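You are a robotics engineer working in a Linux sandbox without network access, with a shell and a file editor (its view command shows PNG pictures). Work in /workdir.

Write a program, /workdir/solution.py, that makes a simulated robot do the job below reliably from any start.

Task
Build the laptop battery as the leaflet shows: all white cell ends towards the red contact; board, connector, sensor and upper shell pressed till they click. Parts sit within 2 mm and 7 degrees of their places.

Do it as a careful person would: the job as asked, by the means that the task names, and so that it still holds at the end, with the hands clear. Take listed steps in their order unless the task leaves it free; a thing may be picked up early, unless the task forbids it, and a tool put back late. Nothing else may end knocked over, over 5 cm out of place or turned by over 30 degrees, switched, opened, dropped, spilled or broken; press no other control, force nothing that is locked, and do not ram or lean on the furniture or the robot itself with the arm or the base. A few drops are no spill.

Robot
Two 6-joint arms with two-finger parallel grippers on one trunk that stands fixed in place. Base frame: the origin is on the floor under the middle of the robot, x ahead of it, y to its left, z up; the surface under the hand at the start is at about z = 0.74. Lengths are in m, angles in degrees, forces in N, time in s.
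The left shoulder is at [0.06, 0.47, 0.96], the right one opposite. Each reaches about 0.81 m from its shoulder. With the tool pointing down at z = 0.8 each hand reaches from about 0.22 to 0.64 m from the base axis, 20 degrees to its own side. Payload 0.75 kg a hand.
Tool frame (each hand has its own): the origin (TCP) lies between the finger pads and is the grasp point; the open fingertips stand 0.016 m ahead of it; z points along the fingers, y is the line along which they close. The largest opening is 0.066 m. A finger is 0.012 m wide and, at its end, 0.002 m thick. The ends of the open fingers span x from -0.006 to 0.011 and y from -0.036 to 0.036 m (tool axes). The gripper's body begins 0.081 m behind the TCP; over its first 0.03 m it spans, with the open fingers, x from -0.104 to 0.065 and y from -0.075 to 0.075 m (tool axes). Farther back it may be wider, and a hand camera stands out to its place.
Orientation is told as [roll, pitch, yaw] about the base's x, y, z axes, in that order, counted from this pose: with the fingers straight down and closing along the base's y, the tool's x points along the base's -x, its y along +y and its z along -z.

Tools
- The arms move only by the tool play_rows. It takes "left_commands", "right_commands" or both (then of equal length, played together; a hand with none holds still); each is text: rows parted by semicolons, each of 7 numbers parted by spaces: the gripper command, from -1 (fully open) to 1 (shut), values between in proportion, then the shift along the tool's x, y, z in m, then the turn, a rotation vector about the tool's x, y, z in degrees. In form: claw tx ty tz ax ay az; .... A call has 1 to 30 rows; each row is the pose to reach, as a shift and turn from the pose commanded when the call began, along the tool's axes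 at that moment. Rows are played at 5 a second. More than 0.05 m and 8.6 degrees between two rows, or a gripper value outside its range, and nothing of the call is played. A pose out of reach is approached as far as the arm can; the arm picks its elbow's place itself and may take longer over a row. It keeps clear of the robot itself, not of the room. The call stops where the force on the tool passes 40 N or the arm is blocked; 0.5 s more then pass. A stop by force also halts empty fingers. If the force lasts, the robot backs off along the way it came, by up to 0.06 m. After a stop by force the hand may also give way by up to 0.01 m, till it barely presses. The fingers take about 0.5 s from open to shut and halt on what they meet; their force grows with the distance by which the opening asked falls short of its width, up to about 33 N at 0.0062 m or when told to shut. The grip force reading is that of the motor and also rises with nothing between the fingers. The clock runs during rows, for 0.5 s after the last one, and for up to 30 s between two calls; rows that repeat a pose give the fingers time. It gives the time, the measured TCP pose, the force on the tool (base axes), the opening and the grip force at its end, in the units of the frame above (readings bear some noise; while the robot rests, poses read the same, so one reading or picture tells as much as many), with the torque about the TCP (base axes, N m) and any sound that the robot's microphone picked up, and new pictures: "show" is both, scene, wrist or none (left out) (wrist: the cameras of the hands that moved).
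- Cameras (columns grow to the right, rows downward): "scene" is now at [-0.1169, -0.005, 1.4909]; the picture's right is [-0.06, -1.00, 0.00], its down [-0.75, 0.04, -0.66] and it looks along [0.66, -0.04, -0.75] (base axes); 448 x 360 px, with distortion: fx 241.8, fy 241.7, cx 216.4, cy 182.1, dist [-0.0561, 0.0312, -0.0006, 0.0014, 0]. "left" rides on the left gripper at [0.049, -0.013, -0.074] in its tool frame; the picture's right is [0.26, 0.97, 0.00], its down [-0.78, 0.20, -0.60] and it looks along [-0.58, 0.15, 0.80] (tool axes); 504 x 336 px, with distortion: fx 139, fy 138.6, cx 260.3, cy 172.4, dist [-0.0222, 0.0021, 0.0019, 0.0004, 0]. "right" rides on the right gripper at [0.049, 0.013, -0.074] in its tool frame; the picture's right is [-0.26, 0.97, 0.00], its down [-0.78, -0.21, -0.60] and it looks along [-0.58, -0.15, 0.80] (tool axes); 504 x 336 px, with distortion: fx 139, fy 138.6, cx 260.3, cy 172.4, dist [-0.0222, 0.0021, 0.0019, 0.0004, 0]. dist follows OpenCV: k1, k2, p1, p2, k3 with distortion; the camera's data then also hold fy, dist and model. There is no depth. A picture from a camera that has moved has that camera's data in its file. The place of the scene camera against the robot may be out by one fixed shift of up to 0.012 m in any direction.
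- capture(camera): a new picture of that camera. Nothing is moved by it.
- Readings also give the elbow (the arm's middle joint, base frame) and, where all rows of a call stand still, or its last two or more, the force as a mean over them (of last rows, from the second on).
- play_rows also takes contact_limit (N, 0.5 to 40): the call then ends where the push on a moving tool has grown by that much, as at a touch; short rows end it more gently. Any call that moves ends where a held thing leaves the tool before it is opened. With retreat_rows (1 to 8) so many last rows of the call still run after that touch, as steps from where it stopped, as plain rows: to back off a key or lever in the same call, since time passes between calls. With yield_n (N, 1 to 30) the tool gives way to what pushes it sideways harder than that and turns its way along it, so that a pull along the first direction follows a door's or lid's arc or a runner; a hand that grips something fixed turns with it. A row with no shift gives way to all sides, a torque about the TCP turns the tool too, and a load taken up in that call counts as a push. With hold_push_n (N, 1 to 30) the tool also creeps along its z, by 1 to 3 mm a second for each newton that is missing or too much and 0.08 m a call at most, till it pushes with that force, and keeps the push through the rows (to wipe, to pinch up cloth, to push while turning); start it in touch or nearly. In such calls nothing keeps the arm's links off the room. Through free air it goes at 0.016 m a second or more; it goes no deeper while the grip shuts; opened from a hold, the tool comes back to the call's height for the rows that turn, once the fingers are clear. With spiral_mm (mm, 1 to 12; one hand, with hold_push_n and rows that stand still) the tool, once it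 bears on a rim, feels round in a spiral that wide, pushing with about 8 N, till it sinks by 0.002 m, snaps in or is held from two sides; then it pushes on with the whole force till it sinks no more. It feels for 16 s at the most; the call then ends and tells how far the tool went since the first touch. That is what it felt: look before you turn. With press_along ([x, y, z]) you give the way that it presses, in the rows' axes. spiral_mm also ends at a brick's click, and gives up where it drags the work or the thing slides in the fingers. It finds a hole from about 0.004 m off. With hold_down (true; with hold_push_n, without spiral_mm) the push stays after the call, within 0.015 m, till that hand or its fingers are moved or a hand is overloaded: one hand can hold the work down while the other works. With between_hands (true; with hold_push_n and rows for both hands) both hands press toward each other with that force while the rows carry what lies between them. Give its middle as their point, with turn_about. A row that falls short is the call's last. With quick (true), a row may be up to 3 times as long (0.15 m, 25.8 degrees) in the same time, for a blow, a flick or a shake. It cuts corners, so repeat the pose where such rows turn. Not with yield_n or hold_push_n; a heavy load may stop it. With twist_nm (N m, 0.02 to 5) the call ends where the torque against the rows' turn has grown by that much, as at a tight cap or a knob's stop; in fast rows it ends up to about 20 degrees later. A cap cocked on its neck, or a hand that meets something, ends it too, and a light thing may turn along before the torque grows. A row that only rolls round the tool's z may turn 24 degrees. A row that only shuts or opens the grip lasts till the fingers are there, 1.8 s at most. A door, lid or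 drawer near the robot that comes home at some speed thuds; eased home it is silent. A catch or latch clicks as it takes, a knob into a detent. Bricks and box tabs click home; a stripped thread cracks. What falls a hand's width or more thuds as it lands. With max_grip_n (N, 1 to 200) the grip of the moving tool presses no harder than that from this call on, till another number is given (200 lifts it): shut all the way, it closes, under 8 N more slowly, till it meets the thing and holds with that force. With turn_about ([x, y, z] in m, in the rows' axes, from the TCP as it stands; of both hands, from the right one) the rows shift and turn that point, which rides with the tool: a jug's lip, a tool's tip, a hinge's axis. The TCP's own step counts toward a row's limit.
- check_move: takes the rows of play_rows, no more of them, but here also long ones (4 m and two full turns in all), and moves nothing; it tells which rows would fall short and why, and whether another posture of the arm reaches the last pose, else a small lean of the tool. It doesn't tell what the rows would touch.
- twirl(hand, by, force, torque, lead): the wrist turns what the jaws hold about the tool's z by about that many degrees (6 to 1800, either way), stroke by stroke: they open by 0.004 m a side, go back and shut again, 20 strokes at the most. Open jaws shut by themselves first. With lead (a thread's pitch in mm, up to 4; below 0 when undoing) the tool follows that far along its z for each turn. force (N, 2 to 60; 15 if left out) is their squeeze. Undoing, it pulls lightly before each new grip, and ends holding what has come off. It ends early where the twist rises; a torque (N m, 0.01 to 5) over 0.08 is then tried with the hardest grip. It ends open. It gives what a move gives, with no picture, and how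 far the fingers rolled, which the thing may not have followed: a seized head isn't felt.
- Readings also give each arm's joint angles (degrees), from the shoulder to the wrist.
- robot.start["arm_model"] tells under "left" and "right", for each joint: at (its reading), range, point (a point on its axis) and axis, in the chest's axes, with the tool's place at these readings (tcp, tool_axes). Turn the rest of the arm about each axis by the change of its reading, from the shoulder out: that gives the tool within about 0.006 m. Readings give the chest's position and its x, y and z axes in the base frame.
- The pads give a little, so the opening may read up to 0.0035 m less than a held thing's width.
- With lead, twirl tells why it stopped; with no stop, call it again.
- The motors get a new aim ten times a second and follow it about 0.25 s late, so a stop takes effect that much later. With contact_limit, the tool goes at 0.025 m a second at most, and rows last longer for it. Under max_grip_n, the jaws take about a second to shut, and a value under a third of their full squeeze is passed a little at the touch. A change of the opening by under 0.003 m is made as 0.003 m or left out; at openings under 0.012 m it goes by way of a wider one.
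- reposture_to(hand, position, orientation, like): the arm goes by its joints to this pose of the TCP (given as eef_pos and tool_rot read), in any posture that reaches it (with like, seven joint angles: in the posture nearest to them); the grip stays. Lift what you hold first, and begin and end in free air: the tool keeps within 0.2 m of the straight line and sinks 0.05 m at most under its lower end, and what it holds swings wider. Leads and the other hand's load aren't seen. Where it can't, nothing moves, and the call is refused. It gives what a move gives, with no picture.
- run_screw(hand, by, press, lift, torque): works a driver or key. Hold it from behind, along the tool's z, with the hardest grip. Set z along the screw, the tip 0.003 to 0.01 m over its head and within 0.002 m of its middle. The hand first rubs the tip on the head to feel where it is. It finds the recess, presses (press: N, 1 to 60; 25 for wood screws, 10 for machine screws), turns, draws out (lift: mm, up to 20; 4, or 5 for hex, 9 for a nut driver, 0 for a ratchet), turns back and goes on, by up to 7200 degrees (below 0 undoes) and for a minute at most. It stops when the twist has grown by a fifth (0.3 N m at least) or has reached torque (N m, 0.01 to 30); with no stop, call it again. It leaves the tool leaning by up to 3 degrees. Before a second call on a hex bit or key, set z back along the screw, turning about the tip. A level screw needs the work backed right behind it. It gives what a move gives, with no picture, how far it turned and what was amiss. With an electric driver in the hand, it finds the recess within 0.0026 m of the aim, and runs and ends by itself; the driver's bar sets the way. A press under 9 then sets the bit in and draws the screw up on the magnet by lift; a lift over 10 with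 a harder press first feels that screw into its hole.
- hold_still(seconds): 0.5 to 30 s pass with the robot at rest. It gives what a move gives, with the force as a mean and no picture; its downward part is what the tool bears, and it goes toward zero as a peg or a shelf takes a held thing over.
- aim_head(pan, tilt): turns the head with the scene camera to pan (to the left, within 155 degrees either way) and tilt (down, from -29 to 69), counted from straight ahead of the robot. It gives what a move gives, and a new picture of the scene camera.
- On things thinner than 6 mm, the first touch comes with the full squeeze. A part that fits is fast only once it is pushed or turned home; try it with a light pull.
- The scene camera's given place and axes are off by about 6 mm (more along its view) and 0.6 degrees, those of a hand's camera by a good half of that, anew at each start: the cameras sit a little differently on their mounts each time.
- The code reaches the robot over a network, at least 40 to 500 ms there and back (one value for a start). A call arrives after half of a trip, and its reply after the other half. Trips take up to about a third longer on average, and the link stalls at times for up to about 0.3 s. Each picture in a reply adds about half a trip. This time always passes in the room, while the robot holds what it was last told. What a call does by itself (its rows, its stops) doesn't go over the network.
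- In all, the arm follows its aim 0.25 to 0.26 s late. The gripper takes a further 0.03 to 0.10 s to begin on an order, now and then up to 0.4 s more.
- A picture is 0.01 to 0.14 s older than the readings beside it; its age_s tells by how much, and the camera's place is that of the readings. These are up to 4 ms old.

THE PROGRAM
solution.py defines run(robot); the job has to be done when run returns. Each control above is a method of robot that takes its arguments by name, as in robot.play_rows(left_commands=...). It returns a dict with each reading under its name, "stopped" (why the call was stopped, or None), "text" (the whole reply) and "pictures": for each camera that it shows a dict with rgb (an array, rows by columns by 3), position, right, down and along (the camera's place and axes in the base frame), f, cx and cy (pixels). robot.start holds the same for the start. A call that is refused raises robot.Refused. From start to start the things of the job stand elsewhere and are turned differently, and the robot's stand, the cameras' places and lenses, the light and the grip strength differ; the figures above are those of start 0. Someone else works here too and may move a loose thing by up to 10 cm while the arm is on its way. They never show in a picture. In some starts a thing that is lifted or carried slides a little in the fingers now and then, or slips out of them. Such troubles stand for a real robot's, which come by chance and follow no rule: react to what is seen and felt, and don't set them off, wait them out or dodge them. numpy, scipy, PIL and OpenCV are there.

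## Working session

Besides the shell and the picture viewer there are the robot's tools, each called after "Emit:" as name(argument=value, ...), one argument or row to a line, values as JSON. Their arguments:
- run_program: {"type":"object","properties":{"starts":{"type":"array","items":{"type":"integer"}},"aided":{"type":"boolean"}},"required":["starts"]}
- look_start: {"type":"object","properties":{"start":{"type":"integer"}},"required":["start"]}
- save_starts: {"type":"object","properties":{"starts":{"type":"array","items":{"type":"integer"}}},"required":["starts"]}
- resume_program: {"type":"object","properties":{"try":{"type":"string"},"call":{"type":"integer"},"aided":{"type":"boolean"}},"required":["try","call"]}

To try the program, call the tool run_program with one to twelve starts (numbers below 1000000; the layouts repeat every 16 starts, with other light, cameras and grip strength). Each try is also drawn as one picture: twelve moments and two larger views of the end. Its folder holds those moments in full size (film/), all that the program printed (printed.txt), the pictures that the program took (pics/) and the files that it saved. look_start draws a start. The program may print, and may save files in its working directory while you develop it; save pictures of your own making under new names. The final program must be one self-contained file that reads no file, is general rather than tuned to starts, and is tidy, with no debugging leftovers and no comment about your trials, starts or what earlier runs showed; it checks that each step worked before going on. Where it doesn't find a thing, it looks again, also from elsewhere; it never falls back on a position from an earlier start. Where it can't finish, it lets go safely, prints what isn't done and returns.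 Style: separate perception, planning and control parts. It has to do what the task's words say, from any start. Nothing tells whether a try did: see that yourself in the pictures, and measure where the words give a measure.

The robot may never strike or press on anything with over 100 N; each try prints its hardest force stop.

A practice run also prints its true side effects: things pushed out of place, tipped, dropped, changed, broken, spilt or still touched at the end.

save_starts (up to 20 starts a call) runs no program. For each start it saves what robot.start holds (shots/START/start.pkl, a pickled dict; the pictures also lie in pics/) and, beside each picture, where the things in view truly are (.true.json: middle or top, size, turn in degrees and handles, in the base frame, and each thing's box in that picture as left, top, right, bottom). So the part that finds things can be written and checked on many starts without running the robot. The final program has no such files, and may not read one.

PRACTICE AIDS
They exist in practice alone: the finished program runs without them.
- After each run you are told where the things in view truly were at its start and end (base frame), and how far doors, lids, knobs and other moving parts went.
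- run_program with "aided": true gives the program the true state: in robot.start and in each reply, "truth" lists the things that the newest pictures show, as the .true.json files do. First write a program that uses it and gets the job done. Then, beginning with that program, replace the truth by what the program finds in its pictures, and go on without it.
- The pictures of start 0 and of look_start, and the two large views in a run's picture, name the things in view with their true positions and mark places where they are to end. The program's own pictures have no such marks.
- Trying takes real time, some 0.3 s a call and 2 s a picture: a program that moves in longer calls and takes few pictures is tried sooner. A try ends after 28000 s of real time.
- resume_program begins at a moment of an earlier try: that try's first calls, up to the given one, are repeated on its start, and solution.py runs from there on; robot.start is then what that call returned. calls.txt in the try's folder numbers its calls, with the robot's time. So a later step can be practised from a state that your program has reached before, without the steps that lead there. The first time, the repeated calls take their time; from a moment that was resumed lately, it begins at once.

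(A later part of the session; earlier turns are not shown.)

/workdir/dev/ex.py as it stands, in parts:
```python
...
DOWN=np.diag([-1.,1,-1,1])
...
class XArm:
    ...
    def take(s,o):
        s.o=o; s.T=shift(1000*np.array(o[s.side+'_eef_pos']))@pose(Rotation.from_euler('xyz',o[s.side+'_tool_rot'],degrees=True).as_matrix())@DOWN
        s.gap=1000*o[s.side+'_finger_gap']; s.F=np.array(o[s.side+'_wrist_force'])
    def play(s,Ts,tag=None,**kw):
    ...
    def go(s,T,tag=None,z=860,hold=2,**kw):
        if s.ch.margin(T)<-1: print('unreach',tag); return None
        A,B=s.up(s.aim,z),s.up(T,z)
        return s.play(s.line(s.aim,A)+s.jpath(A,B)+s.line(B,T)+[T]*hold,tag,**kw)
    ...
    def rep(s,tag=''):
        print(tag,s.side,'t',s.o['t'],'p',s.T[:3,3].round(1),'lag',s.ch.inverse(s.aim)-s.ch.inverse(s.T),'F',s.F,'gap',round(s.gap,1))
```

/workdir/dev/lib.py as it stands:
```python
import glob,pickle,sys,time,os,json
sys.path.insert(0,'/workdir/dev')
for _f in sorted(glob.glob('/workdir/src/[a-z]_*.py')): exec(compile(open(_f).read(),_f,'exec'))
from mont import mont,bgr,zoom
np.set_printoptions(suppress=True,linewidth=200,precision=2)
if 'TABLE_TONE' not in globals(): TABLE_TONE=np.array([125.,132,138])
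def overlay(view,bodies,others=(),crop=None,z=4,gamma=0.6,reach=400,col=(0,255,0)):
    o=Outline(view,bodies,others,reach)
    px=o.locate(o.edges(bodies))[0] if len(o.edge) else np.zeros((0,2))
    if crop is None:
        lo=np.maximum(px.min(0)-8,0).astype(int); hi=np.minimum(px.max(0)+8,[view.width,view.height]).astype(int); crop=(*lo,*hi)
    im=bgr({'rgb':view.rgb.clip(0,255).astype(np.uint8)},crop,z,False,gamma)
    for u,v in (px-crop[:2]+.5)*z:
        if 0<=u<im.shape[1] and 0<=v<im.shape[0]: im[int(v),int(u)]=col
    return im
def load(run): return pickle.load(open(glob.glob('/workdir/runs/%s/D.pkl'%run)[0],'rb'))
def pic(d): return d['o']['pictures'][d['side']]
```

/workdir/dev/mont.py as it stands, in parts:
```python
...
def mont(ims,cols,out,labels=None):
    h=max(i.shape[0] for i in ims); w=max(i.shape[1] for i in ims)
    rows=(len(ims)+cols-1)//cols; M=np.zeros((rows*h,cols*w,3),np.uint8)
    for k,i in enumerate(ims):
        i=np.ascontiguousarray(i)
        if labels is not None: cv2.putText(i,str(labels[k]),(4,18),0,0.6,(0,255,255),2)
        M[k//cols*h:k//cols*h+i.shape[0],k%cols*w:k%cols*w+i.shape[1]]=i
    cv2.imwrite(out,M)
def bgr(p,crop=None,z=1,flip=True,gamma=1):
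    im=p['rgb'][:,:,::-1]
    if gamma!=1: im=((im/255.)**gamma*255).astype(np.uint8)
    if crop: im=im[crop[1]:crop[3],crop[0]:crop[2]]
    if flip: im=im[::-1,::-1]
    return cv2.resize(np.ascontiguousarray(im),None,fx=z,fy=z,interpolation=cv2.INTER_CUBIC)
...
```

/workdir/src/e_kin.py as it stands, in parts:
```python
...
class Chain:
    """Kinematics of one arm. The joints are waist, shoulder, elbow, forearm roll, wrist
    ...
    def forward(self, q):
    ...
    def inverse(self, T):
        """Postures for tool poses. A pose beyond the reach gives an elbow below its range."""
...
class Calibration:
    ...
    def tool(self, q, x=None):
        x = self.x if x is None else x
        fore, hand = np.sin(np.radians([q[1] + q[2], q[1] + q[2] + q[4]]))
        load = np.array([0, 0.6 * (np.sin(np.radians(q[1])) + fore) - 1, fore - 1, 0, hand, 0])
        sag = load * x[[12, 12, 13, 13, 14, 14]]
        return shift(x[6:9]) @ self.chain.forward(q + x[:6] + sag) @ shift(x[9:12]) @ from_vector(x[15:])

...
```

```bash
cd /workdir && cat dev/fing1.py dev/e2.py dev/mont.py; cat > dev/t.py <<'E'
from lib import *
SP,R=pickle.load(open('dev/shell4.pkl','rb'))
print({k:round(v,2) for k,v in SP.items()})
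for s in (0,4):
  for t in json.load(open(f'shots/{s}/pics/000_scene.true.json'))['things']: print(s,{k:v for k,v in t.items() if k!='box'})
E
dev/py dev/t.py; ls runs runs/008_start1 | head -40
```

```text
from lib import *
P0=dict(ax=7.2,bx=-2.3,y0=0.,toe=.09,lowx=-24.5,nx=18.,nz=-38.,t=1.,sl=.40,apx=.3,apz=0.,botx=-18.,botz=-54.3,kx=8.8,kz=-42.,lx=19.,lz=-51.5,lr=6.8,ly=24.5,basex=17.3,basey=6.8,tipz=16.)
BL=(42,42,42)
def finger(p,sg):
    g=type('P',(),p); s=Shape()
    I=lambda x,z:(x,sg*(g.y0+g.toe*(16-z)),z); O=lambda x,z:(x,sg*(g.y0+g.t+g.sl*(16-max(z,-38))),z)
    face=[(g.ax,g.tipz),(g.bx,g.tipz),(g.lowx,-45),(g.nx,g.nz)]
    s.hull([f(*q) for q in face for f in(I,O)]+[f(x,-57) for x in(g.lowx-1,g.nx) for f in (I,O)],BL)
    ring=[(g.lx+g.lr*np.cos(a),g.lz+g.lr*np.sin(a)) for a in np.radians([-90,-60,-30,0,25,50])]+[(g.nx,g.nz)]
    s.hull([f(*q) for q in ring+[(0,-57)] for f in(I,O)],BL)
    s.box((-19,g.basex),(sg*g.basey,sg*g.ly),(-85,-57),BL,False)
    s.lines([(I(*face[0]),I(*face[1])),(I(*face[1]),I(*face[2])),(I(*face[0]),I(*face[3])),(O(*face[0]),O(*face[3])),(I(*face[0]),O(*face[0])),
       (I(g.apx,g.apz),I(g.botx,g.botz)),(I(g.apx,g.apz),I(g.kx,g.kz)),(I(g.botx,g.botz),I(14,g.botz))])
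    return s
def hand(p,gap): return [(finger(p,sg),shift(0,sg*gap/2,0)) for sg in(-1,1)]
if __name__=='__main__':
    cams=[]
    for st in (1,6,8):
        F=[d for d in load('008_start%d'%st) if d['tag']=='finger']
        for k in (0,6):
            vs=[]
            for d in [d for d in load('008_start%d'%st) if d['tag']=='shell' and d['side']==F[k]['side']][:6]+F[k:k+6]:
                v=View(pic(d),0.6); v.pose=inv(d['T'])@v.told; v.gap=d['gap']; vs.append(v)
            cams.append(vs)
    sp=np.array([3,3,9,.35,.35,.35]); C=[]
    def placed(v,p,c): 
        M=v.pose@inv(from_vector(c))@inv(v.pose); return [(s,M@T) for s,T in p]
    for vs in cams:
        t=time.time(); f=Fit([(v,lambda c,v=v,h=hand(P0,v.gap):placed(v,h,c),()) for v in vs[:4]],sp).search().search((1.6,.8),300).refine(); print(f.x,f.agreement,time.time()-t); C.append(f.x)
    N=list(P0); x=np.r_[np.zeros(len(N)),np.ravel(C)]; p0=np.array(list(P0.values())); sc=np.array([.02 if n in('toe','sl') else 1 for n in N])
    par=lambda d:dict(zip(N,p0+d*sc))
    pr=np.r_[[1e4 if n=='tipz' else .1 for n in N],np.tile(1/np.array([6,6,20,.35,.35,.35])**2,6)]
    for it in range(7):
        H=np.diag(pr); g=-pr*x
        for i,vs in enumerate(cams):
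            idx=np.r_[np.arange(len(N)),len(N)+6*i+np.arange(6)]
            for v in vs[:11]:
                pl=lambda y:placed(v,hand(par(y[:len(N)]),v.gap),y[len(N):])
                h,gg=Outline(v,pl(x[idx])).equations(pl,x[idx],1.2 if it<2 else .6); H[np.ix_(idx,idx)]+=h*.1; g[idx]+=gg*.1
        st=np.linalg.solve(H,g); x+=st; print(it,abs(st).max())
    p=par(x[:len(N)]); print({k:round(float(v),3) for k,v in p.items()}); C=x[len(N):].reshape(6,6); print(C)
    print(np.array([vs[0].pose[:3,:3]@c[:3] for vs,c in zip(cams,C)]))
    pickle.dump((p,C),open('dev/fing1.pkl','wb'))
    mont([overlay(cams[i][k],placed(cams[i][k],hand(p,cams[i][k].gap),C[i]),crop=(130,115,400,250),z=3) for i,k in((0,0),(1,8),(2,7),(3,10),(4,6),(4,1))],2,'v/a.png')
def run(robot):
    D=[]; L=XArm(robot,'left',D); R=XArm(robot,'right',D); t0=time.time()
    rng=np.random.default_rng(int(abs(L.T[0,3]*10)))
    for A in (L,R):
        T=tool([450,330*A.sign,1250],0,95,0)
        A.go(T,z=0)
        for w in (66,52,36,20,8,0):
            A.opening(w); A.to(T,'finger',hold=4)
        A.opening(66); A.go(tool([300,380*A.sign,1050],-30*A.sign),z=0)
    o=robot.capture(camera='scene'); D.append(dict(side='scene',tag='scene',o=o))
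    things=o['truth']; things=things['things'] if isinstance(things,dict) else things
    st=robot.start['truth']; st=st['things'] if isinstance(st,dict) else st
    things=st+things
    cy=np.mean([t['centre'][1] for t in st if t['name'].endswith('contact')]); y0=min((-90,-40,10,60,110,160),key=lambda y:abs(y-215-cy*1000))
    print('y0',y0,[t['name'] for t in things])
    for A in (R,L):
        seen=set()
        for t in things:
            n=t['name']; c=np.array(t['centre'])*1000
            if not any(k in n for k in('cell','board','connector','sensor','upper','minus','plus','bridge')) or 'rest' in n: continue
            if (c[1]>0)!=(A is L) or n in seen: continue
            seen.add(n); k=0
            for yaw in rng.permutation(8)*45+t['yaw']+10:
                for lean in (0,15,30):
                    T=tool([c[0],c[1],0],yaw,lean,heading(c-A.ch.shoulder))
                    T[2,3]=800+(10 if 'contact' in n else 0); T=shift(-25*T[:3,0]*[1,1,0])@shift(-T[:3,2]*[1,1,0]*50)@T
                    if A.ch.margin(T)>0: break
                else: continue
                A.go(T,n); k+=1
                if k==(2 if 'contact' in n or 'cell' in n else 3): break
        k=0
        for _ in range(3000):
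            T=tool([448+rng.uniform(-50,40),y0+A.sign*rng.uniform(0,130),rng.uniform(800,850)],rng.uniform(-180,180),rng.uniform(0,35),rng.uniform(-180,180))
            if A.ch.margin(T)<1 or apply(T,[[-104,0,-100],[65,0,-80],[0,75,-80],[0,-75,-80]])[:,2].min()<810: continue
            A.go(T,'shell'); k+=1
            if k==14: break
        A.go(tool([300,380*A.sign,1050],-30*A.sign),z=950)
    pickle.dump(D,open('D.pkl','wb')); print('real',time.time()-t0,len(D))
import sys,pickle,cv2,numpy as np
def mont(ims,cols,out,labels=None):
    h=max(i.shape[0] for i in ims); w=max(i.shape[1] for i in ims)
    rows=(len(ims)+cols-1)//cols; M=np.zeros((rows*h,cols*w,3),np.uint8)
    for k,i in enumerate(ims):
        i=np.ascontiguousarray(i)
        if labels is not None: cv2.putText(i,str(labels[k]),(4,18),0,0.6,(0,255,255),2)
        M[k//cols*h:k//cols*h+i.shape[0],k%cols*w:k%cols*w+i.shape[1]]=i
    cv2.imwrite(out,M)
def bgr(p,crop=None,z=1,flip=True,gamma=1):
    im=p['rgb'][:,:,::-1]
    if gamma!=1: im=((im/255.)**gamma*255).astype(np.uint8)
    if crop: im=im[crop[1]:crop[3],crop[0]:crop[2]]
    if flip: im=im[::-1,::-1]
    return cv2.resize(np.ascontiguousarray(im),None,fx=z,fy=z,interpolation=cv2.INTER_CUBIC)
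def zoom(p,crop,z,gamma=0.6,grid=10):
    im=bgr(p,crop,z,False,gamma)
    for x in range((crop[0]//grid+1)*grid,crop[2],grid):
        X=int((x-crop[0]+.5)*z); cv2.line(im,(X,0),(X,6),(0,0,255),1); cv2.putText(im,str(x),(X-12,18),0,0.4,(0,0,255),1)
    for y in range((crop[1]//grid+1)*grid,crop[3],grid):
        Y=int((y-crop[1]+.5)*z); cv2.line(im,(0,Y),(6,Y),(0,0,255),1); cv2.putText(im,str(y),(8,Y+4),0,0.4,(0,0,255),1)
    return im
{'zf': np.float64(2.07), 'ledge': np.float64(8.95), 'lipx': np.float64(26.66), 'lipy': np.float64(110.65), 'inx': np.float64(25.03), 'iny': np.float64(109.11), 'w0': np.float64(15.74), 'w1': np.float64(17.98), 'zw': np.float64(10.96), 'r0': np.float64(-6.09), 'r1': np.float64(-3.13), 'zr': np.float64(10.54), 'pitch': np.float64(70.0), 'gap': np.float64(2.34), 'nub': np.float64(1.53), 'nubd': np.float64(1.8), 'zn': np.float64(3.97), 'strip': np.float64(107.57), 'zs': np.float64(8.24), 'A0': np.float64(-102.21), 'A1': np.float64(-99.44), 'B0': np.float64(-82.75), 'B1': np.float64(-79.93), 'C0': np.float64(-75.16), 'C1': np.float64(-72.39), 'D0': np.float64(-37.7), 'D1': np.float64(-33.98), 'E0': np.float64(-2.08), 'E1': np.float64(0.6), 'F0': np.float64(101.46), 'F1': np.float64(104.23), 'zc': np.float64(9.66), 'nz': np.float64(4.25), 'nx': np.float64(34.16), 'nxi': np.float64(28.87), 'ny': np.float64(128.01), 'nyi': np.float64(112.98), 'tab': np.float64(96.31), 'nb': np.float64(39.54), 'bx': np.float64(28.0), 'by': np.float64(112.0), 'top': np.float64(11.17)}
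0 {'name': 'minus contact', 'centre': [0.356, -0.234, 0.755], 'size': [0.004, 0.04, 0.018], 'yaw': -92.0, 'tilt': 0, 'foot_top_z': [0.746, 0.764]}
0 {'name': 'bridge contact', 'centre': [0.354, -0.282, 0.755], 'size': [0.004, 0.04, 0.018], 'yaw': -92.0, 'tilt': 0, 'foot_top_z': [0.746, 0.764]}
0 {'name': 'bridge contact', 'centre': [0.422, -0.237, 0.755], 'size': [0.004, 0.04, 0.018], 'yaw': -92.0, 'tilt': 0, 'foot_top_z': [0.746, 0.764]}
0 {'name': 'plus contact', 'centre': [0.42, -0.285, 0.755], 'size': [0.004, 0.04, 0.018], 'yaw': -92.0, 'tilt': 0, 'foot_top_z': [0.746, 0.764]}
0 {'name': 'battery cell', 'centre': [0.295, 0.164, 0.749], 'size': [0.065, 0.018, 0.018], 'yaw': -115.0, 'tilt': 0, 'foot_top_z': [0.74, 0.758]}
0 {'name': 'battery cell', 'centre': [0.345, -0.05, 0.749], 'size': [0.065, 0.018, 0.018], 'yaw': 151.0, 'tilt': 0, 'foot_top_z': [0.74, 0.758]}
0 {'name': 'battery cell', 'centre': [0.45, 0.186, 0.755], 'size': [0.065, 0.018, 0.018], 'yaw': 93.0, 'tilt': 0, 'foot_top_z': [0.746, 0.764]}
0 {'name': 'battery cell', 'centre': [0.659, 0.077, 0.749], 'size': [0.065, 0.018, 0.018], 'yaw': -94.0, 'tilt': 0, 'foot_top_z': [0.74, 0.758]}
0 {'name': 'battery cell', 'centre': [0.324, 0.027, 0.749], 'size': [0.065, 0.018, 0.018], 'yaw': 70.0, 'tilt': 0, 'foot_top_z': [0.74, 0.758]}
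0 {'name': 'battery cell', 'centre': [0.614, 0.176, 0.752], 'size': [0.065, 0.018, 0.018], 'yaw': -45.0, 'tilt': 9, 'foot_top_z': [0.739, 0.766]}
0 {'name': 'control board', 'centre': [0.363, -0.311, 0.749], 'size': [0.1, 0.006, 0.018], 'yaw': -174.0, 'tilt': 93, 'foot_top_z': [0.745, 0.753]}
0 {'name': 'connector', 'centre': [0.298, -0.125, 0.743], 'size': [0.034, 0.006, 0.024], 'yaw': -122.0, 'tilt': 90, 'foot_top_z': [0.74, 0.746]}
0 {'name': 'heat sensor', 'centre': [0.658, -0.179, 0.743], 'size': [0.016, 0.006, 0.018], 'yaw': 39.0, 'tilt': 90, 'foot_top_z': [0.74, 0.746]}
0 {'name': 'upper battery shell', 'centre': [0.581, -0.06, 0.747], 'size': [0.224, 0.056, 0.015], 'yaw': -84.0, 'tilt': 0, 'foot_top_z': [0.74, 0.754]}
0 {'name': 'contact rest', 'centre': [0.447, -0.262, 0.745], 'size': [0.11, 0.25, 0.011], 'yaw': -92.0, 'tilt': 0, 'foot_top_z': [0.74, 0.751]}
0 {'name': 'wide red plug', 'centre': [0.45, -0.36, 0.744], 'size': [0.017, 0.009, 0.043], 'yaw': -90.0, 'tilt': 90, 'foot_top_z': [0.74, 0.749]}
4 {'name': 'minus contact', 'centre': [0.382, -0.047, 0.755], 'size': [0.004, 0.04, 0.018], 'yaw': -88.0, 'tilt': 0, 'foot_top_z': [0.746, 0.764]}
4 {'name': 'bridge contact', 'centre': [0.384, -0.095, 0.755], 'size': [0.004, 0.04, 0.018], 'yaw': -88.0, 'tilt': 0, 'foot_top_z': [0.746, 0.764]}
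4 {'name': 'bridge contact', 'centre': [0.448, -0.045, 0.755], 'size': [0.004, 0.04, 0.018], 'yaw': -88.0, 'tilt': 0, 'foot_top_z': [0.746, 0.764]}
4 {'name': 'plus contact', 'centre': [0.45, -0.093, 0.755], 'size': [0.004, 0.04, 0.018], 'yaw': -88.0, 'tilt': 0, 'foot_top_z': [0.746, 0.764]}
4 {'name': 'battery cell', 'centre': [0.61, 0.256, 0.749], 'size': [0.065, 0.018, 0.018], 'yaw': 149.0, 'tilt': 0, 'foot_top_z': [0.74, 0.758]}
4 {'name': 'battery cell', 'centre': [0.278, 0.34, 0.749], 'size': [0.065, 0.018, 0.018], 'yaw': 63.0, 'tilt': 0, 'foot_top_z': [0.74, 0.758]}
4 {'name': 'battery cell', 'centre': [0.358, 0.288, 0.749], 'size': [0.065, 0.018, 0.018], 'yaw': -180.0, 'tilt': 0, 'foot_top_z': [0.74, 0.758]}
4 {'name': 'battery cell', 'centre': [0.595, 0.343, 0.749], 'size': [0.065, 0.018, 0.018], 'yaw': 56.0, 'tilt': 3, 'foot_top_z': [0.74, 0.758]}
4 {'name': 'battery cell', 'centre': [0.583, 0.048, 0.749], 'size': [0.065, 0.018, 0.018], 'yaw': -107.0, 'tilt': 0, 'foot_top_z': [0.74, 0.758]}
4 {'name': 'battery cell', 'centre': [0.605, 0.174, 0.749], 'size': [0.065, 0.018, 0.018], 'yaw': 164.0, 'tilt': 0, 'foot_top_z': [0.74, 0.758]}
4 {'name': 'control board', 'centre': [0.501, -0.174, 0.743], 'size': [0.1, 0.006, 0.018], 'yaw': 22.0, 'tilt': 93, 'foot_top_z': [0.739, 0.747]}
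4 {'name': 'connector', 'centre': [0.396, 0.191, 0.743], 'size': [0.034, 0.006, 0.024], 'yaw': -84.0, 'tilt': 90, 'foot_top_z': [0.74, 0.746]}
4 {'name': 'heat sensor', 'centre': [0.452, -0.016, 0.749], 'size': [0.016, 0.006, 0.018], 'yaw': 162.0, 'tilt': 90, 'foot_top_z': [0.746, 0.752]}
4 {'name': 'upper battery shell', 'centre': [0.316, 0.14, 0.747], 'size': [0.224, 0.056, 0.015], 'yaw': 78.0, 'tilt': 0, 'foot_top_z': [0.74, 0.754]}
4 {'name': 'cell rest', 'centre': [0.448, 0.37, 0.745], 'size': [0.09, 0.25, 0.01], 'yaw': -90.0, 'tilt': 0, 'foot_top_z': [0.74, 0.75]}
4 {'name': 'lower battery shell', 'centre': [0.448, 0.16, 0.746], 'size': [0.224, 0.056, 0.012], 'yaw': -90.0, 'tilt': 0, 'foot_top_z': [0.74, 0.751]}
runs:
002_start1
003_start0
004_start2
005_start2
006_start2
007_start1
007_start6
007_start8
008_start1
008_start6
008_start8

runs/008_start1:
D.pkl
calls.txt
film
film.png
pics
printed.txt
solution.py
```

View /workdir/start0/pics/000_scene.png

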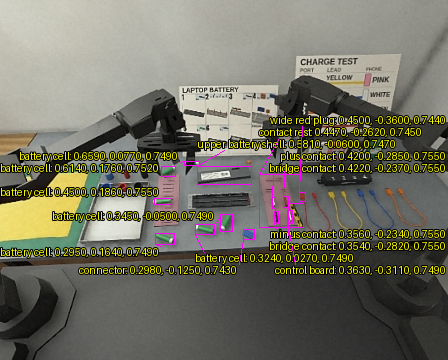

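```bash
cd /workdir && cat > dev/e3.py <<'E'
def run(robot):
    D=[]; t0=time.time()
    A=XArm(robot,'right',D); rng=np.random.default_rng(1)
    def sync(T):
        o=robot.reposture_to(hand='right',position=list(T[:3,3]/1000),orientation=list(Rotation.from_matrix((T@DOWN)[:3,:3]).as_euler('xyz',degrees=True)))
        A.take(o); A.aim=T.copy(); A.rep('sync')
    sync(tool([400,-220,1000],20))
    for T in (tool([448,-60,880],90),tool([470,10,870],80,30,60),tool([330,-300,860],-40),tool([640,-200,870],0,30,20)):
        A.go(T); q=A.ch.inverse(T)
        for way in (1,-1):
            for st in (1.5,1.0,.5,.2,.2,.1,.05,.05,.05,0,.3):
                q=q+way*st*np.array([.5,1,1,.7,1,1]); A.play([A.ch.forward(q)])
        for hold in (0,1,2,4):
            for way in (1,-1):
                q=q+way*3*np.array([.5,1,-1,.7,1,1]); A.play([A.ch.forward(q)]*(1+hold)); A.play([A.ch.forward(q)])
    pickle.dump([(A.ch.inverse(d['aim']),A.ch.inverse(d['T']),d['o']['t'],d['o']['right_wrist_force']) for d in D],open('D.pkl','wb')); print('real',time.time()-t0,len(D),A.o['t'])
    print(robot.start['arm_model']['right'])
E
cat src/a_geom.py src/e_kin.py dev/ex.py dev/e3.py > solution.py
```

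```text
(no output)
```

Emit:
run_program(
  starts=[1,6],
)

```text
start 1: the program ran to its end; ended at 144 s after 157 calls; force stops 0; side effects: none; picture: runs/009_start1/film.png
truly, at the start (base frame, m): minus contact middle [0.383, -0.114, 0.755], turned -97.0 degrees; bridge contact middle [0.378, -0.162, 0.755], turned -97.0 degrees; bridge contact middle [0.449, -0.122, 0.755], turned -97.0 degrees; plus contact middle [0.443, -0.169, 0.755], turned -97.0 degrees; battery cell middle [0.362, 0.009, 0.749], turned -24.0 degrees; battery cell middle [0.348, 0.262, 0.755], turned -88.0 degrees; battery cell middle [0.652, 0.174, 0.749], turned -104.0 degrees; battery cell middle [0.342, 0.123, 0.749], turned 15.0 degrees; battery cell middle [0.28, 0.186, 0.749], turned -87.0 degrees; battery cell middle [0.3, 0.281, 0.749], turned 85.0 degrees; control board middle [0.592, -0.121, 0.749], turned -30.0 degrees; connector middle [0.3, -0.188, 0.743], turned -46.0 degrees; heat sensor middle [0.283, 0.004, 0.743], turned -120.0 degrees; upper battery shell middle [0.563, 0.052, 0.747], turned -93.0 degrees; contact rest middle [0.472, -0.148, 0.745], turned -97.0 degrees; red lead middle [0.352, -0.285, 0.742]
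truly, at the end (base frame, m): minus contact middle [0.383, -0.114, 0.755], turned -97.0 degrees; bridge contact middle [0.378, -0.162, 0.755], turned -97.0 degrees; bridge contact middle [0.449, -0.122, 0.755], turned -97.0 degrees; plus contact middle [0.443, -0.169, 0.755], turned -97.0 degrees; battery cell middle [0.362, 0.009, 0.749], turned -24.0 degrees; battery cell middle [0.348, 0.262, 0.755], turned -88.0 degrees; battery cell middle [0.652, 0.174, 0.749], turned -104.0 degrees; battery cell middle [0.342, 0.123, 0.749], turned 15.0 degrees; battery cell middle [0.28, 0.186, 0.749], turned -87.0 degrees; battery cell middle [0.3, 0.281, 0.749], turned 85.0 degrees; control board middle [0.592, -0.121, 0.749], turned -30.0 degrees; connector middle [0.3, -0.188, 0.743], turned -46.0 degrees; heat sensor middle [0.283, 0.004, 0.743], turned -120.0 degrees; upper battery shell middle [0.563, 0.052, 0.747], turned -93.0 degrees; white phone middle [0.603, -0.342, 0.816], turned -90.0 degrees; contact rest middle [0.472, -0.148, 0.745], turned -97.0 degrees
sync right t 1.2 p [ 400.8 -220.6  988. ] lag [ 0.17 -1.58 -0.08 -0.09 -0.09  0.09] F [10.1  7.2  1.7] gap 65.9
real 144.70882153511047 156 144.4
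{'at': [51.91, 16.35, 0.0, 81.98, -0.05, 82.62, 51.65], 'range': [[-175.0, 175.0], [-104.0, 70.0], [0.0, 0.0], [2.0, 178.0], [-175.0, 175.0], [-105.0, 126.0], [-175.0, 175.0]], 'point': [[0.06, -0.47, -0.048], [0.06, -0.47, 0.0], [0.06, -0.47, 0.0], [0.1473, -0.3586, 0.2711], [0.2694, -0.2028, 0.2421], [0.3304, -0.1249, 0.2276], [0.3294, -0.1263, 0.1229]], 'axis': [[0.0, 0.0, 1.0], [-0.7871, 0.6169, 0.0], [0.0, 0.0, 0.0], [-0.7871, 0.6169, 0.0], [0.6103, 0.7788, -0.1449], [-0.7871, 0.6168, -0.0008], [-0.0096, -0.0136, -0.9999]], 'slides': [False, False, False, False, False, False, False], 'tcp': [0.3286, -0.1276, 0.0279], 'tool_axes': [[-1.0, -0.0038, 0.0089], [-0.004, 0.9999, -0.0135], [-0.0088, -0.0136, -0.9999]]}

start 6: the program crashed; ended at 118 s after 121 calls; force stops 2, the hardest at 49 N; side effects: charge white phone is still touched; picture: runs/009_start6/film.png
truly, at the start (base frame, m): minus contact middle [0.352, -0.071, 0.755], turned -92.0 degrees; bridge contact middle [0.35, -0.119, 0.755], turned -92.0 degrees; bridge contact middle [0.417, -0.073, 0.755], turned -92.0 degrees; plus contact middle [0.416, -0.121, 0.755], turned -92.0 degrees; battery cell middle [0.312, 0.343, 0.749], turned 102.0 degrees; battery cell middle [0.483, 0.254, 0.749], turned -6.0 degrees; battery cell middle [0.433, 0.329, 0.755], turned 92.0 degrees; battery cell middle [0.623, 0.329, 0.749], turned -92.0 degrees; battery cell middle [0.304, 0.116, 0.749], turned -51.0 degrees; battery cell middle [0.379, 0.125, 0.749], turned 114.0 degrees; control board middle [0.334, 0.032, 0.743], turned -33.0 degrees; connector middle [0.571, 0.247, 0.743], turned -17.0 degrees; heat sensor middle [0.502, -0.187, 0.743], turned 65.0 degrees; upper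 battery shell middle [0.549, 0.103, 0.747], turned -88.0 degrees; cell rest middle [0.453, 0.33, 0.745], turned -88.0 degrees; lower battery shell middle [0.448, 0.11, 0.746], turned -90.0 degrees
truly, at the end (base frame, m): bridge contact middle [0.417, -0.073, 0.755], turned -92.0 degrees; plus contact middle [0.416, -0.121, 0.755], turned -92.0 degrees; battery cell middle [0.312, 0.343, 0.749], turned 102.0 degrees; battery cell middle [0.483, 0.254, 0.749], turned -6.0 degrees; battery cell middle [0.433, 0.329, 0.755], turned 92.0 degrees; battery cell middle [0.623, 0.329, 0.749], turned -92.0 degrees; battery cell middle [0.304, 0.116, 0.749], turned -51.0 degrees; battery cell middle [0.379, 0.125, 0.749], turned 114.0 degrees; control board middle [0.334, 0.032, 0.743], turned -33.0 degrees; connector middle [0.571, 0.247, 0.743], turned -17.0 degrees; heat sensor middle [0.502, -0.187, 0.743], turned 65.0 degrees; upper battery shell middle [0.549, 0.103, 0.747], turned -88.0 degrees; white phone middle [0.604, -0.292, 0.816], turned -90.0 degrees; pink phone middle [0.603, -0.374, 0.816], turned -90.0 degrees; wide red plug middle [0.45, -0.21, 0.744], turned -90.0 degrees; wide yellow plug middle [0.45, -0.33, 0.744], turned -90.0 degrees
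sync right t 1.2 p [ 399.7 -220.7  996.9] lag [ 0.11 -0.21 -0.29 -0.12  0.13 -0.38] F [0.9 1.7 2.8] gap 66.0
STOP stopped in row 11 (right hand): the force on the tool passed its limit at 49 N (the readings are from after the stop); the commanded pose is now the measured one t: 117.2
left_eef_pos: [0.4578, 0.2589, 0.9724]
left_tool_rot: [0.4, 0.8, -0.2]
left_wrist_force: [0.8, -0.7, 0.0]
left_wrist_torque: [0.02, 0.0, -0.02]
left_finger_gap: 0.066
left_finger_force: 0.0
left_joint angles: [28.0, 19.9, 0.0, 79.7, 0.1, 81.4, 27.7]
left_elbow: [0.1998, 0.396, 1.2221]
right
STOP stopped in row 1 (right hand): the force on the tool passed its limit at 47 N (the readings are from after the stop); the commanded pose is now the measured one t: 118.2
left_eef_pos: [0.4578, 0.2589, 0.9724]
left_tool_rot: [0.4, 0.8, -0.2]
left_wrist_force: [0.1, 0.3, -0.2]
left_wrist_torque: [-0.02, 0.01, -0.01]
left_finger_gap: 0.066
left_finger_force: 0.1
left_joint angles: [28.0, 19.9, 0.0, 79.7, 0.1, 81.4, 27.7]
left_elbow: [0.1998, 0.396, 1.2221]
rig
Traceback (most recent call last):
  File "solution.py", line 301, in run
    q=q+way*st*np.array([.5,1,1,.7,1,1]); A.play([A.ch.forward(q)])
                                          ~~~~~~^^^^^^^^^^^^^^^^^^^
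  File "solution.py", line 265, in play
    o=s.r.play_rows(**{s.side+'_commands':rows},**kw); s.take(o); s.aim=c[-1].copy()
Refused: row 1 steps farther than a row can; nothing moved
```

```bash
cd /workdir && cat > dev/t.py <<'E'
from lib import *
D=load('009_start1'); ch=Chain([60,-470,960])
prev=None
def dv(A,B): return np.r_[B[:3,3]-A[:3,3],Rotation.from_matrix(B[:3,:3]@A[:3,:3].T).as_rotvec(degrees=True)]
np.set_printoptions(formatter={'float':lambda x:'%6.2f'%x})
for i,(c,m,t,F) in enumerate(D[:156]):
    C,M=ch.forward(c),ch.forward(m)
    if prev and (i<30 or 78<i<103 or 117<i<142): print('%3d'%i,'dc',dv(prev[0],C)[:3], 'dm',dv(prev[1],M),'lag',dv(M,C),F)
    prev=(C,M,t)
E
dev/py dev/t.py | cut -c1-190; head -20 runs/009_start1/calls.txt
```

```text
  1 dc [-17.48  -2.66 -21.94] dm [-14.20  -1.10 -17.00  -1.69   2.71  -0.50] lag [ -0.68   0.84   3.76   0.25   0.18  -0.29] [-0.6, -0.1, 2.5]
  2 dc [-11.91  -2.36 -13.90] dm [-12.00  -3.00 -14.90  -1.96   2.72  -0.88] lag [ -0.59   1.48   4.76   0.37  -0.08  -0.02] [0.9, 0.9, 3.2]
  3 dc [ -6.02  -1.34  -6.72] dm [ -5.50  -2.20  -5.90  -0.87   1.12  -0.40] lag [ -1.11   2.34   3.94   0.30   0.02   0.08] [0.4, 0.5, 3.5]
  4 dc [ -2.42  -0.57  -2.65] dm [ -2.60  -1.10  -2.90  -0.48   0.71   0.03] lag [ -0.93   2.87   4.19   0.40  -0.20  -0.07] [0.4, 1.3, 2.9]
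  5 dc [ -2.43  -0.59  -2.62] dm [ -3.30   0.70  -2.60  -0.29   0.31   0.07] lag [ -0.06   1.58   4.17   0.31  -0.02  -0.25] [0.6, 1.4, 3.2]
  6 dc [ -1.22  -0.30  -1.30] dm [ -1.20  -1.50  -3.00  -0.59   0.41  -0.45] lag [ -0.07   2.78   5.86   0.70  -0.20   0.13] [-3.6, -4.3, 2.2]
  7 dc [ -0.61  -0.15  -0.65] dm [ -0.30   0.20  -0.10   0.00   0.00  -0.00] lag [ -0.38   2.43   5.32   0.61  -0.08   0.10] [-1.9, -4.4, 1.9]
  8 dc [ -0.61  -0.15  -0.65] dm [ -1.40  -0.50  -1.60  -0.19   0.30  -0.04] lag [  0.41   2.78   6.27   0.70  -0.26   0.11] [-6.0, -6.0, 1.3]
  9 dc [ -0.61  -0.15  -0.65] dm [ -0.80   0.10  -0.60   0.00   0.10  -0.01] lag [  0.60   2.53   6.22   0.60  -0.24   0.09] [4.1, 2.6, 2.9]
 10 dc [  0.00   0.00   0.00] dm [ -0.10   0.00  -0.20  -0.10   0.00   0.10] lag [  0.70   2.53   6.42   0.70  -0.24  -0.01] [2.8, 2.8, 2.7]
 11 dc [ -3.66  -0.94  -3.84] dm [ -2.40  -0.60  -2.10  -0.28   0.60  -0.08] lag [ -0.56   2.18   4.68   0.40  -0.13  -0.11] [0.5, 1.5, 2.9]
 12 dc [ 18.17   4.33  19.76] dm [  9.60  -0.30   0.50   0.86  -1.51   0.49] lag [  8.01   6.81  23.94   2.42  -2.23   0.32] [2.0, 1.8, -5.3]
 13 dc [ 11.90   2.33  13.93] dm [ 12.90   2.90  13.00   2.06  -2.32   1.03] lag [  7.02   6.24  24.87   2.21  -2.36  -0.11] [1.8, 1.8, -5.6]
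 14 dc [  5.88   0.99   7.18] dm [  6.00   2.70   7.10   0.79  -1.60   0.12] lag [  6.89   4.54  24.95   2.33  -2.01   0.08] [7.6, 8.1, -4.6]
 15 dc [  2.34   0.36   2.91] dm [  3.60  -0.60   2.90   0.50  -0.40  -0.07] lag [  5.63   5.50  24.97   2.18  -2.11   0.28] [5.4, 7.0, -4.0]
 16 dc [  2.33   0.35   2.94] dm [  2.70   1.50   3.50   0.20  -0.60   0.54] lag [  5.25   4.35  24.40   2.34  -2.00  -0.13] [3.5, 5.2, -4.8]
 17 dc [  1.16   0.17   1.48] dm [  0.50   0.30   0.50   0.10  -0.20   0.01] lag [  5.91   4.21  25.38   2.42  -2.06  -0.08] [5.4, 6.4, -4.4]
 18 dc [  0.58   0.08   0.74] dm [ -0.10  -0.10   0.30   0.10  -0.00  -0.00] lag [  6.59   4.39  25.82   2.41  -2.18  -0.05] [6.2, 6.7, -5.1]
 19 dc [  0.58   0.08   0.74] dm [  1.30   0.70   1.90   0.30  -0.30  -0.08] lag [  5.87   3.77  24.66   2.19  -2.01   0.06] [1.5, 2.4, -4.9]
 20 dc [  0.58   0.08   0.74] dm [  1.20   1.10   2.60   0.30  -0.30   0.01] lag [  5.25   2.75  22.81   1.98  -1.84   0.08] [11.7, 12.8, -2.4]
 21 dc [  0.00   0.00   0.00] dm [  0.00   0.00   0.20   0.10  -0.00  -0.00] lag [  5.25   2.75  22.61   1.88  -1.84   0.08] [11.0, 13.0, -2.3]
 22 dc [  3.45   0.45   4.49] dm [  3.80  -0.80   1.60   0.20  -0.60   0.02] lag [  4.90   4.00  25.50   2.20  -2.00   0.24] [7.3, 8.5, -4.7]
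 23 dc [-18.27  12.73 -13.72] dm [-15.40  14.30   3.20   0.13   2.00  -1.17] lag [  2.03   2.43   8.58   1.16  -0.49  -0.32] [-11.8, -13.6, 0.0]
 24 dc [  0.00   0.00   0.00] dm [  0.10  -0.00   0.00  -0.00   0.00  -0.10] lag [  1.93   2.43   8.58   1.16  -0.49  -0.22] [-9.3, -10.9, -0.1]
 25 dc [ 18.27 -12.73  13.72] dm [ 18.90 -14.60  -0.10   0.27  -2.20   1.37] lag [  1.30   4.30  22.40   1.80  -1.80   0.13] [9.3, 9.8, -3.2]
 26 dc [  0.00   0.00   0.00] dm [ -0.90   0.00  -0.70  -0.10  -0.10   0.10] lag [  2.20   4.30  23.10   1.90  -1.70   0.03] [10.7, 10.0, -3.3]
 27 dc [-18.27  12.73 -13.72] dm [-18.60  14.50   1.30  -0.07   2.30  -1.38] lag [  2.53   2.53   8.08   1.06  -0.49  -0.32] [-13.5, -15.2, -0.5]
 28 dc [  0.00   0.00   0.00] dm [  0.00   0.00   0.30  -0.10   0.10  -0.00] lag [  2.53   2.53   7.78   1.15  -0.59  -0.32] [-13.2, -15.2, -0.8]
 29 dc [ 18.27 -12.73  13.72] dm [ 18.70 -13.70  -1.00   0.47  -2.21   1.07] lag [  2.10   3.50  22.50   1.59  -1.90   0.33] [16.9, 17.6, -1.6]
 79 dc [-19.28  -4.10 -13.57] dm [-16.20  -3.00  -7.30  -1.36   3.02  -1.44] lag [ -2.48  -0.30   0.53   0.05   0.22  -0.00] [1.5, 0.7, 2.4]
 80 dc [-13.06  -3.11  -8.14] dm [-13.40  -3.20  -8.50  -1.35   2.83  -0.88] lag [ -2.14  -0.21   0.89   0.10   0.14  -0.10] [1.0, 0.1, 3.3]
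 81 dc [ -6.58  -1.66  -3.80] dm [ -7.20  -1.80  -2.90  -0.54   1.32  -0.53] lag [ -1.52  -0.07  -0.01  -0.04   0.18  -0.06] [2.1, 0.7, 2.1]
 82 dc [ -2.64  -0.68  -1.47] dm [ -2.80  -0.70  -2.60  -0.37   0.48   0.04] lag [ -1.35  -0.06   1.12   0.05   0.24  -0.29] [0.9, 0.5, 1.7]
 83 dc [ -2.64  -0.70  -1.44] dm [ -3.40  -1.20  -1.40  -0.09   0.63  -0.37] lag [ -0.60   0.45   1.08  -0.14   0.15  -0.11] [2.3, 1.0, 1.7]
 84 dc [ -1.32  -0.35  -0.71] dm [ -3.10  -1.10  -0.80  -0.51   0.76  -0.03] lag [  1.18   1.20   1.17   0.23  -0.34  -0.18] [-2.7, -1.9, 1.4]
 85 dc [ -0.66  -0.18  -0.35] dm [ -0.10  -0.10  -0.20  -0.07   0.07   0.01] lag [  0.62   1.12   1.02   0.23  -0.28  -0.23] [-1.0, -0.5, 3.2]
 86 dc [ -0.66  -0.18  -0.35] dm [ -0.40   0.00  -0.30  -0.07   0.07  -0.29] lag [  0.36   0.94   0.97   0.23  -0.21   0.01] [-1.2, -1.2, 2.0]
 87 dc [ -0.66  -0.18  -0.35] dm [ -0.20  -0.10  -0.10  -0.07   0.07   0.01] lag [ -0.10   0.86   0.72   0.23  -0.15  -0.04] [0.1, -0.6, 3.2]
 88 dc [  0.00   0.00   0.00] dm [ -0.10  -0.10  -0.10   0.00  -0.00   0.00] lag [ -0.00   0.96   0.82   0.23  -0.15  -0.04] [-0.3, 0.4, 3.2]
 89 dc [ -3.97  -1.08  -2.05] dm [ -3.80  -1.50  -1.90  -0.08   0.63  -0.26] lag [ -0.17   1.38   0.67  -0.13   0.03  -0.07] [1.2, 1.2, 3.5]
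 90 dc [ 19.79   5.17  10.90] dm [ 11.50   1.90   3.80   0.91  -2.23   1.44] lag [  8.11   4.65   7.78   1.09  -1.79  -0.06] [0.2, 1.0, -4.8]
 91 dc [ 13.05   3.09   8.18] dm [ 13.60   3.60   6.90   1.26  -2.63   0.65] lag [  7.56   4.15   9.06   1.15  -1.91   0.26] [-0.1, 0.8, -5.9]
 92 dc [  6.47   1.44   4.36] dm [  6.30   1.60   4.70   0.87  -1.57   0.53] lag [  7.73   3.98   8.72   0.91  -1.72   0.21] [-0.6, 0.1, -4.8]
 93 dc [  2.58   0.55   1.80] dm [  3.50   1.30   1.90   0.32  -0.54   0.48] lag [  6.81   3.24   8.61   0.84  -1.73  -0.08] [0.7, 0.4, -5.0]
 94 dc [  2.57   0.54   1.82] dm [  2.70  -0.10   1.20   0.03  -0.42  -0.01] lag [  6.68   3.88   9.24   1.05  -1.86   0.13] [0.1, -0.3, -5.3]
 95 dc [  1.28   0.27   0.92] dm [  1.30   0.60   1.20   0.25  -0.48  -0.01] lag [  6.66   3.54   8.96   0.92  -1.67   0.24] [1.2, 2.8, -4.5]
 96 dc [  0.64   0.13   0.46] dm [  0.30   0.00   0.20   0.00  -0.00   0.00] lag [  7.00   3.68   9.22   0.98  -1.81   0.28] [1.7, 1.5, -5.7]
 97 dc [  0.64   0.13   0.47] dm [  1.90   0.80   1.30   0.16  -0.27   0.09] lag [  5.74   3.01   8.39   0.87  -1.68   0.24] [-0.3, 0.7, -5.1]
 98 dc [  0.64   0.13   0.47] dm [  0.30  -0.10   0.20  -0.00  -0.00   0.30] lag [  6.08   3.24   8.66   0.94  -1.81  -0.01] [1.3, 0.9, -6.1]
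 99 dc [  0.00   0.00   0.00] dm [  0.30   0.10   0.40   0.01  -0.14   0.10] lag [  5.78   3.14   8.26   0.93  -1.67  -0.11] [3.4, 2.3, -5.5]
100 dc [  3.82   0.76   2.84] dm [  3.30  -0.20   2.10   0.35  -0.82   0.09] lag [  6.30   4.10   9.00   0.93  -1.69   0.09] [1.3, 0.8, -4.3]
101 dc [ -3.80  14.54  -4.70] dm [ -1.80  14.20   0.40   0.02   1.98  -2.47] lag [  4.30   4.44   3.90   0.52  -0.31  -0.28] [-5.4, -4.5, -0.6]
102 dc [  0.00   0.00   0.00] dm [ -0.30   0.30   0.10  -0.01   0.14  -0.20] lag [  4.60   4.14   3.80   0.53  -0.45  -0.08] [-6.0, -4.3, 0.0]
118 dc [-17.63   3.09 -29.00] dm [-12.00   2.70 -22.90  -0.64   3.44  -0.58] lag [  0.17   3.09   4.80   0.50  -0.28  -0.23] [0.0, 1.8, 3.1]
119 dc [-12.51   1.52 -18.60] dm [-12.90   1.60 -18.50  -0.01   3.01  -0.97] lag [  0.56   3.01   4.70   0.09  -0.18   0.01] [-0.5, 0.6, 2.8]
120 dc [ -6.47   0.60  -9.07] dm [ -6.40   0.50  -9.30  -0.36   1.63  -0.17] lag [  0.49   3.11   4.93   0.21  -0.26  -0.19] [2.1, 0.1, 3.0]
121 dc [ -2.63   0.21  -3.58] dm [ -3.10   1.00  -3.00  -0.15   0.61  -0.46] lag [  0.96   2.31   4.35   0.25  -0.26   0.12] [-0.2, -0.8, 2.7]
122 dc [ -2.65   0.19  -3.56] dm [ -3.00   0.00  -5.20  -0.22   0.92  -0.09] lag [  1.31   2.51   5.99   0.37  -0.56   0.06] [-5.1, -2.8, 1.8]
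123 dc [ -1.33   0.09  -1.77] dm [ -1.00  -0.10  -0.90   0.01   0.20  -0.00] lag [  0.98   2.70   5.12   0.30  -0.45  -0.02] [1.7, 2.1, 3.8]
124 dc [ -0.67   0.04  -0.88] dm [ -0.40  -0.30  -1.20   0.01   0.10   0.00] lag [  0.71   3.04   5.43   0.27  -0.40  -0.06] [3.0, 1.5, 2.8]
125 dc [ -0.67   0.04  -0.88] dm [ -3.60  -0.40  -3.60  -0.51   0.94  -0.07] lag [  3.64   3.48   8.15   0.74  -1.18  -0.03] [-11.1, -5.1, 1.8]
126 dc [ -0.67   0.04  -0.88] dm [ -0.20   0.30  -0.00   0.10  -0.01   0.03] lag [  3.17   3.22   7.27   0.62  -1.02  -0.10] [-5.0, -3.6, 1.7]
127 dc [  0.00   0.00   0.00] dm [  0.00   0.10  -0.10   0.00  -0.00  -0.00] lag [  3.17   3.12   7.37   0.62  -1.02  -0.10] [-5.8, -2.5, 2.4]
128 dc [ -4.05   0.22  -5.24] dm [ -0.90   0.50  -1.00   0.11   0.19  -0.57] lag [  0.02   2.85   3.13   0.34  -0.29   0.24] [0.1, 0.8, 2.1]
129 dc [ 19.78  -1.51  26.79] dm [ 10.00  -2.80   4.00  -0.16  -2.19   1.40] lag [  9.80   4.14  25.92   1.28  -2.71   0.01] [-0.1, -0.3, -4.5]
130 dc [ 12.48  -1.54  18.63] dm [ 12.30  -1.30  14.50   0.22  -2.82   0.43] lag [  9.98   3.90  30.05   1.49  -3.00   0.34] [1.5, 1.1, -6.1]
131 dc [  6.02  -0.93   9.54] dm [  6.40  -0.80   8.80   0.21  -1.31   0.61] lag [  9.60   3.77  30.79   1.48  -3.24   0.10] [1.9, 0.7, -5.2]
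132 dc [  2.36  -0.40   3.86] dm [  2.30   0.80   4.10   0.34  -0.72   0.05] lag [  9.66   2.56  30.54   1.21  -3.15   0.19] [2.0, 0.5, -6.1]
133 dc [  2.34  -0.42   3.88] dm [  3.10  -1.00   4.20  -0.03  -0.60   0.40] lag [  8.90   3.14  30.22   1.31  -3.17  -0.06] [1.3, 1.0, -5.4]
134 dc [  1.16  -0.22   1.95] dm [  1.60  -0.00   2.00  -0.11  -0.40   0.06] lag [  8.46   2.93  30.17   1.45  -3.09  -0.05] [3.5, 1.5, -6.0]
135 dc [  0.58  -0.11   0.98] dm [  0.40  -0.10   1.00   0.09  -0.10   0.04] lag [  8.64   2.92  30.14   1.38  -3.14  -0.05] [3.8, 1.9, -5.6]
136 dc [  0.58  -0.11   0.98] dm [  1.00   0.20   1.50  -0.01  -0.20   0.10] lag [  8.21   2.61  29.62   1.40  -3.09  -0.11] [1.0, 0.5, -5.7]
137 dc [  0.57  -0.11   0.98] dm [  0.60   0.20   1.70  -0.01  -0.30  -0.00] lag [  8.19   2.29  28.90   1.43  -2.95  -0.08] [9.3, 5.0, -4.9]
138 dc [  0.00   0.00   0.00] dm [  0.20  -0.00   0.40  -0.00  -0.10   0.00] lag [  7.99   2.29  28.50   1.43  -2.85  -0.08] [5.4, 3.7, -4.6]
139 dc [  3.41  -0.69   5.90] dm [  3.10  -1.80   3.20   0.25  -0.61  -0.08] lag [  8.30   3.40  31.20   1.27  -3.18   0.20] [3.8, 2.0, -5.7]
140 dc [-10.05  18.96 -18.73] dm [ -5.90  19.20   2.30   2.13   1.87  -1.71] lag [  4.15   3.16  10.17   0.80  -1.00  -0.13] [-14.5, -7.3, 1.2]
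141 dc [  0.00   0.00   0.00] dm [ -0.10   0.50  -0.40   0.10   0.09  -0.06] lag [  4.25   2.66  10.57   0.70  -1.09  -0.07] [-13.9, -7.4, 1.7]
1 1.2 s reposture_to
2 4.4 s play_rows
3 5.2 s play_rows
4 5.9 s play_rows
5 6.7 s play_rows
6 7.5 s play_rows
7 8.2 s play_rows
8 9.0 s play_rows
9 9.8 s play_rows
10 10.6 s play_rows
11 11.3 s play_rows
12 12.1 s play_rows
13 12.9 s play_rows
14 13.7 s play_rows
15 14.4 s play_rows
16 15.2 s play_rows
17 16.0 s play_rows
18 16.8 s play_rows
19 17.6 s play_rows
20 18.3 s play_rows
```

```bash
cd /workdir && ls v | head -30; cat runs/008_start1/pics/$(ls runs/008_start1/pics | grep json | grep -v true | head -1); cat > dev/t.py <<'E'
from lib import *
ims=[]
for st in (1,6,8):
  for d in load('008_start%d'%st):
    if d['tag']=='upper battery shell': ims.append(bgr(pic(d),None,1))
d=load('008_start1')[0]
for d in load('008_start1'):
    if d['tag']=='finger': ims.append(bgr(pic(d),None,1)); break
mont(ims[:12],3,'v/a.png')
E
dev/py dev/t.py
```

```text
a.png
b.png
c.png
m0.png
m1.png
m2.png
m3.png
{"position": [0.3105, 0.2015, 1.1397], "right": [-0.2559, 0.9666, 0.0137], "down": [0.7835, 0.199, 0.5887], "along": [0.5663, 0.1614, -0.8083], "f": 139.0, "cx": 260.3, "cy": 172.4, "fy": 138.6, "dist": [-0.0222, 0.0021, 0.0019, 0.0004, 0], "model": "radial", "age_s": 0.108}
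```

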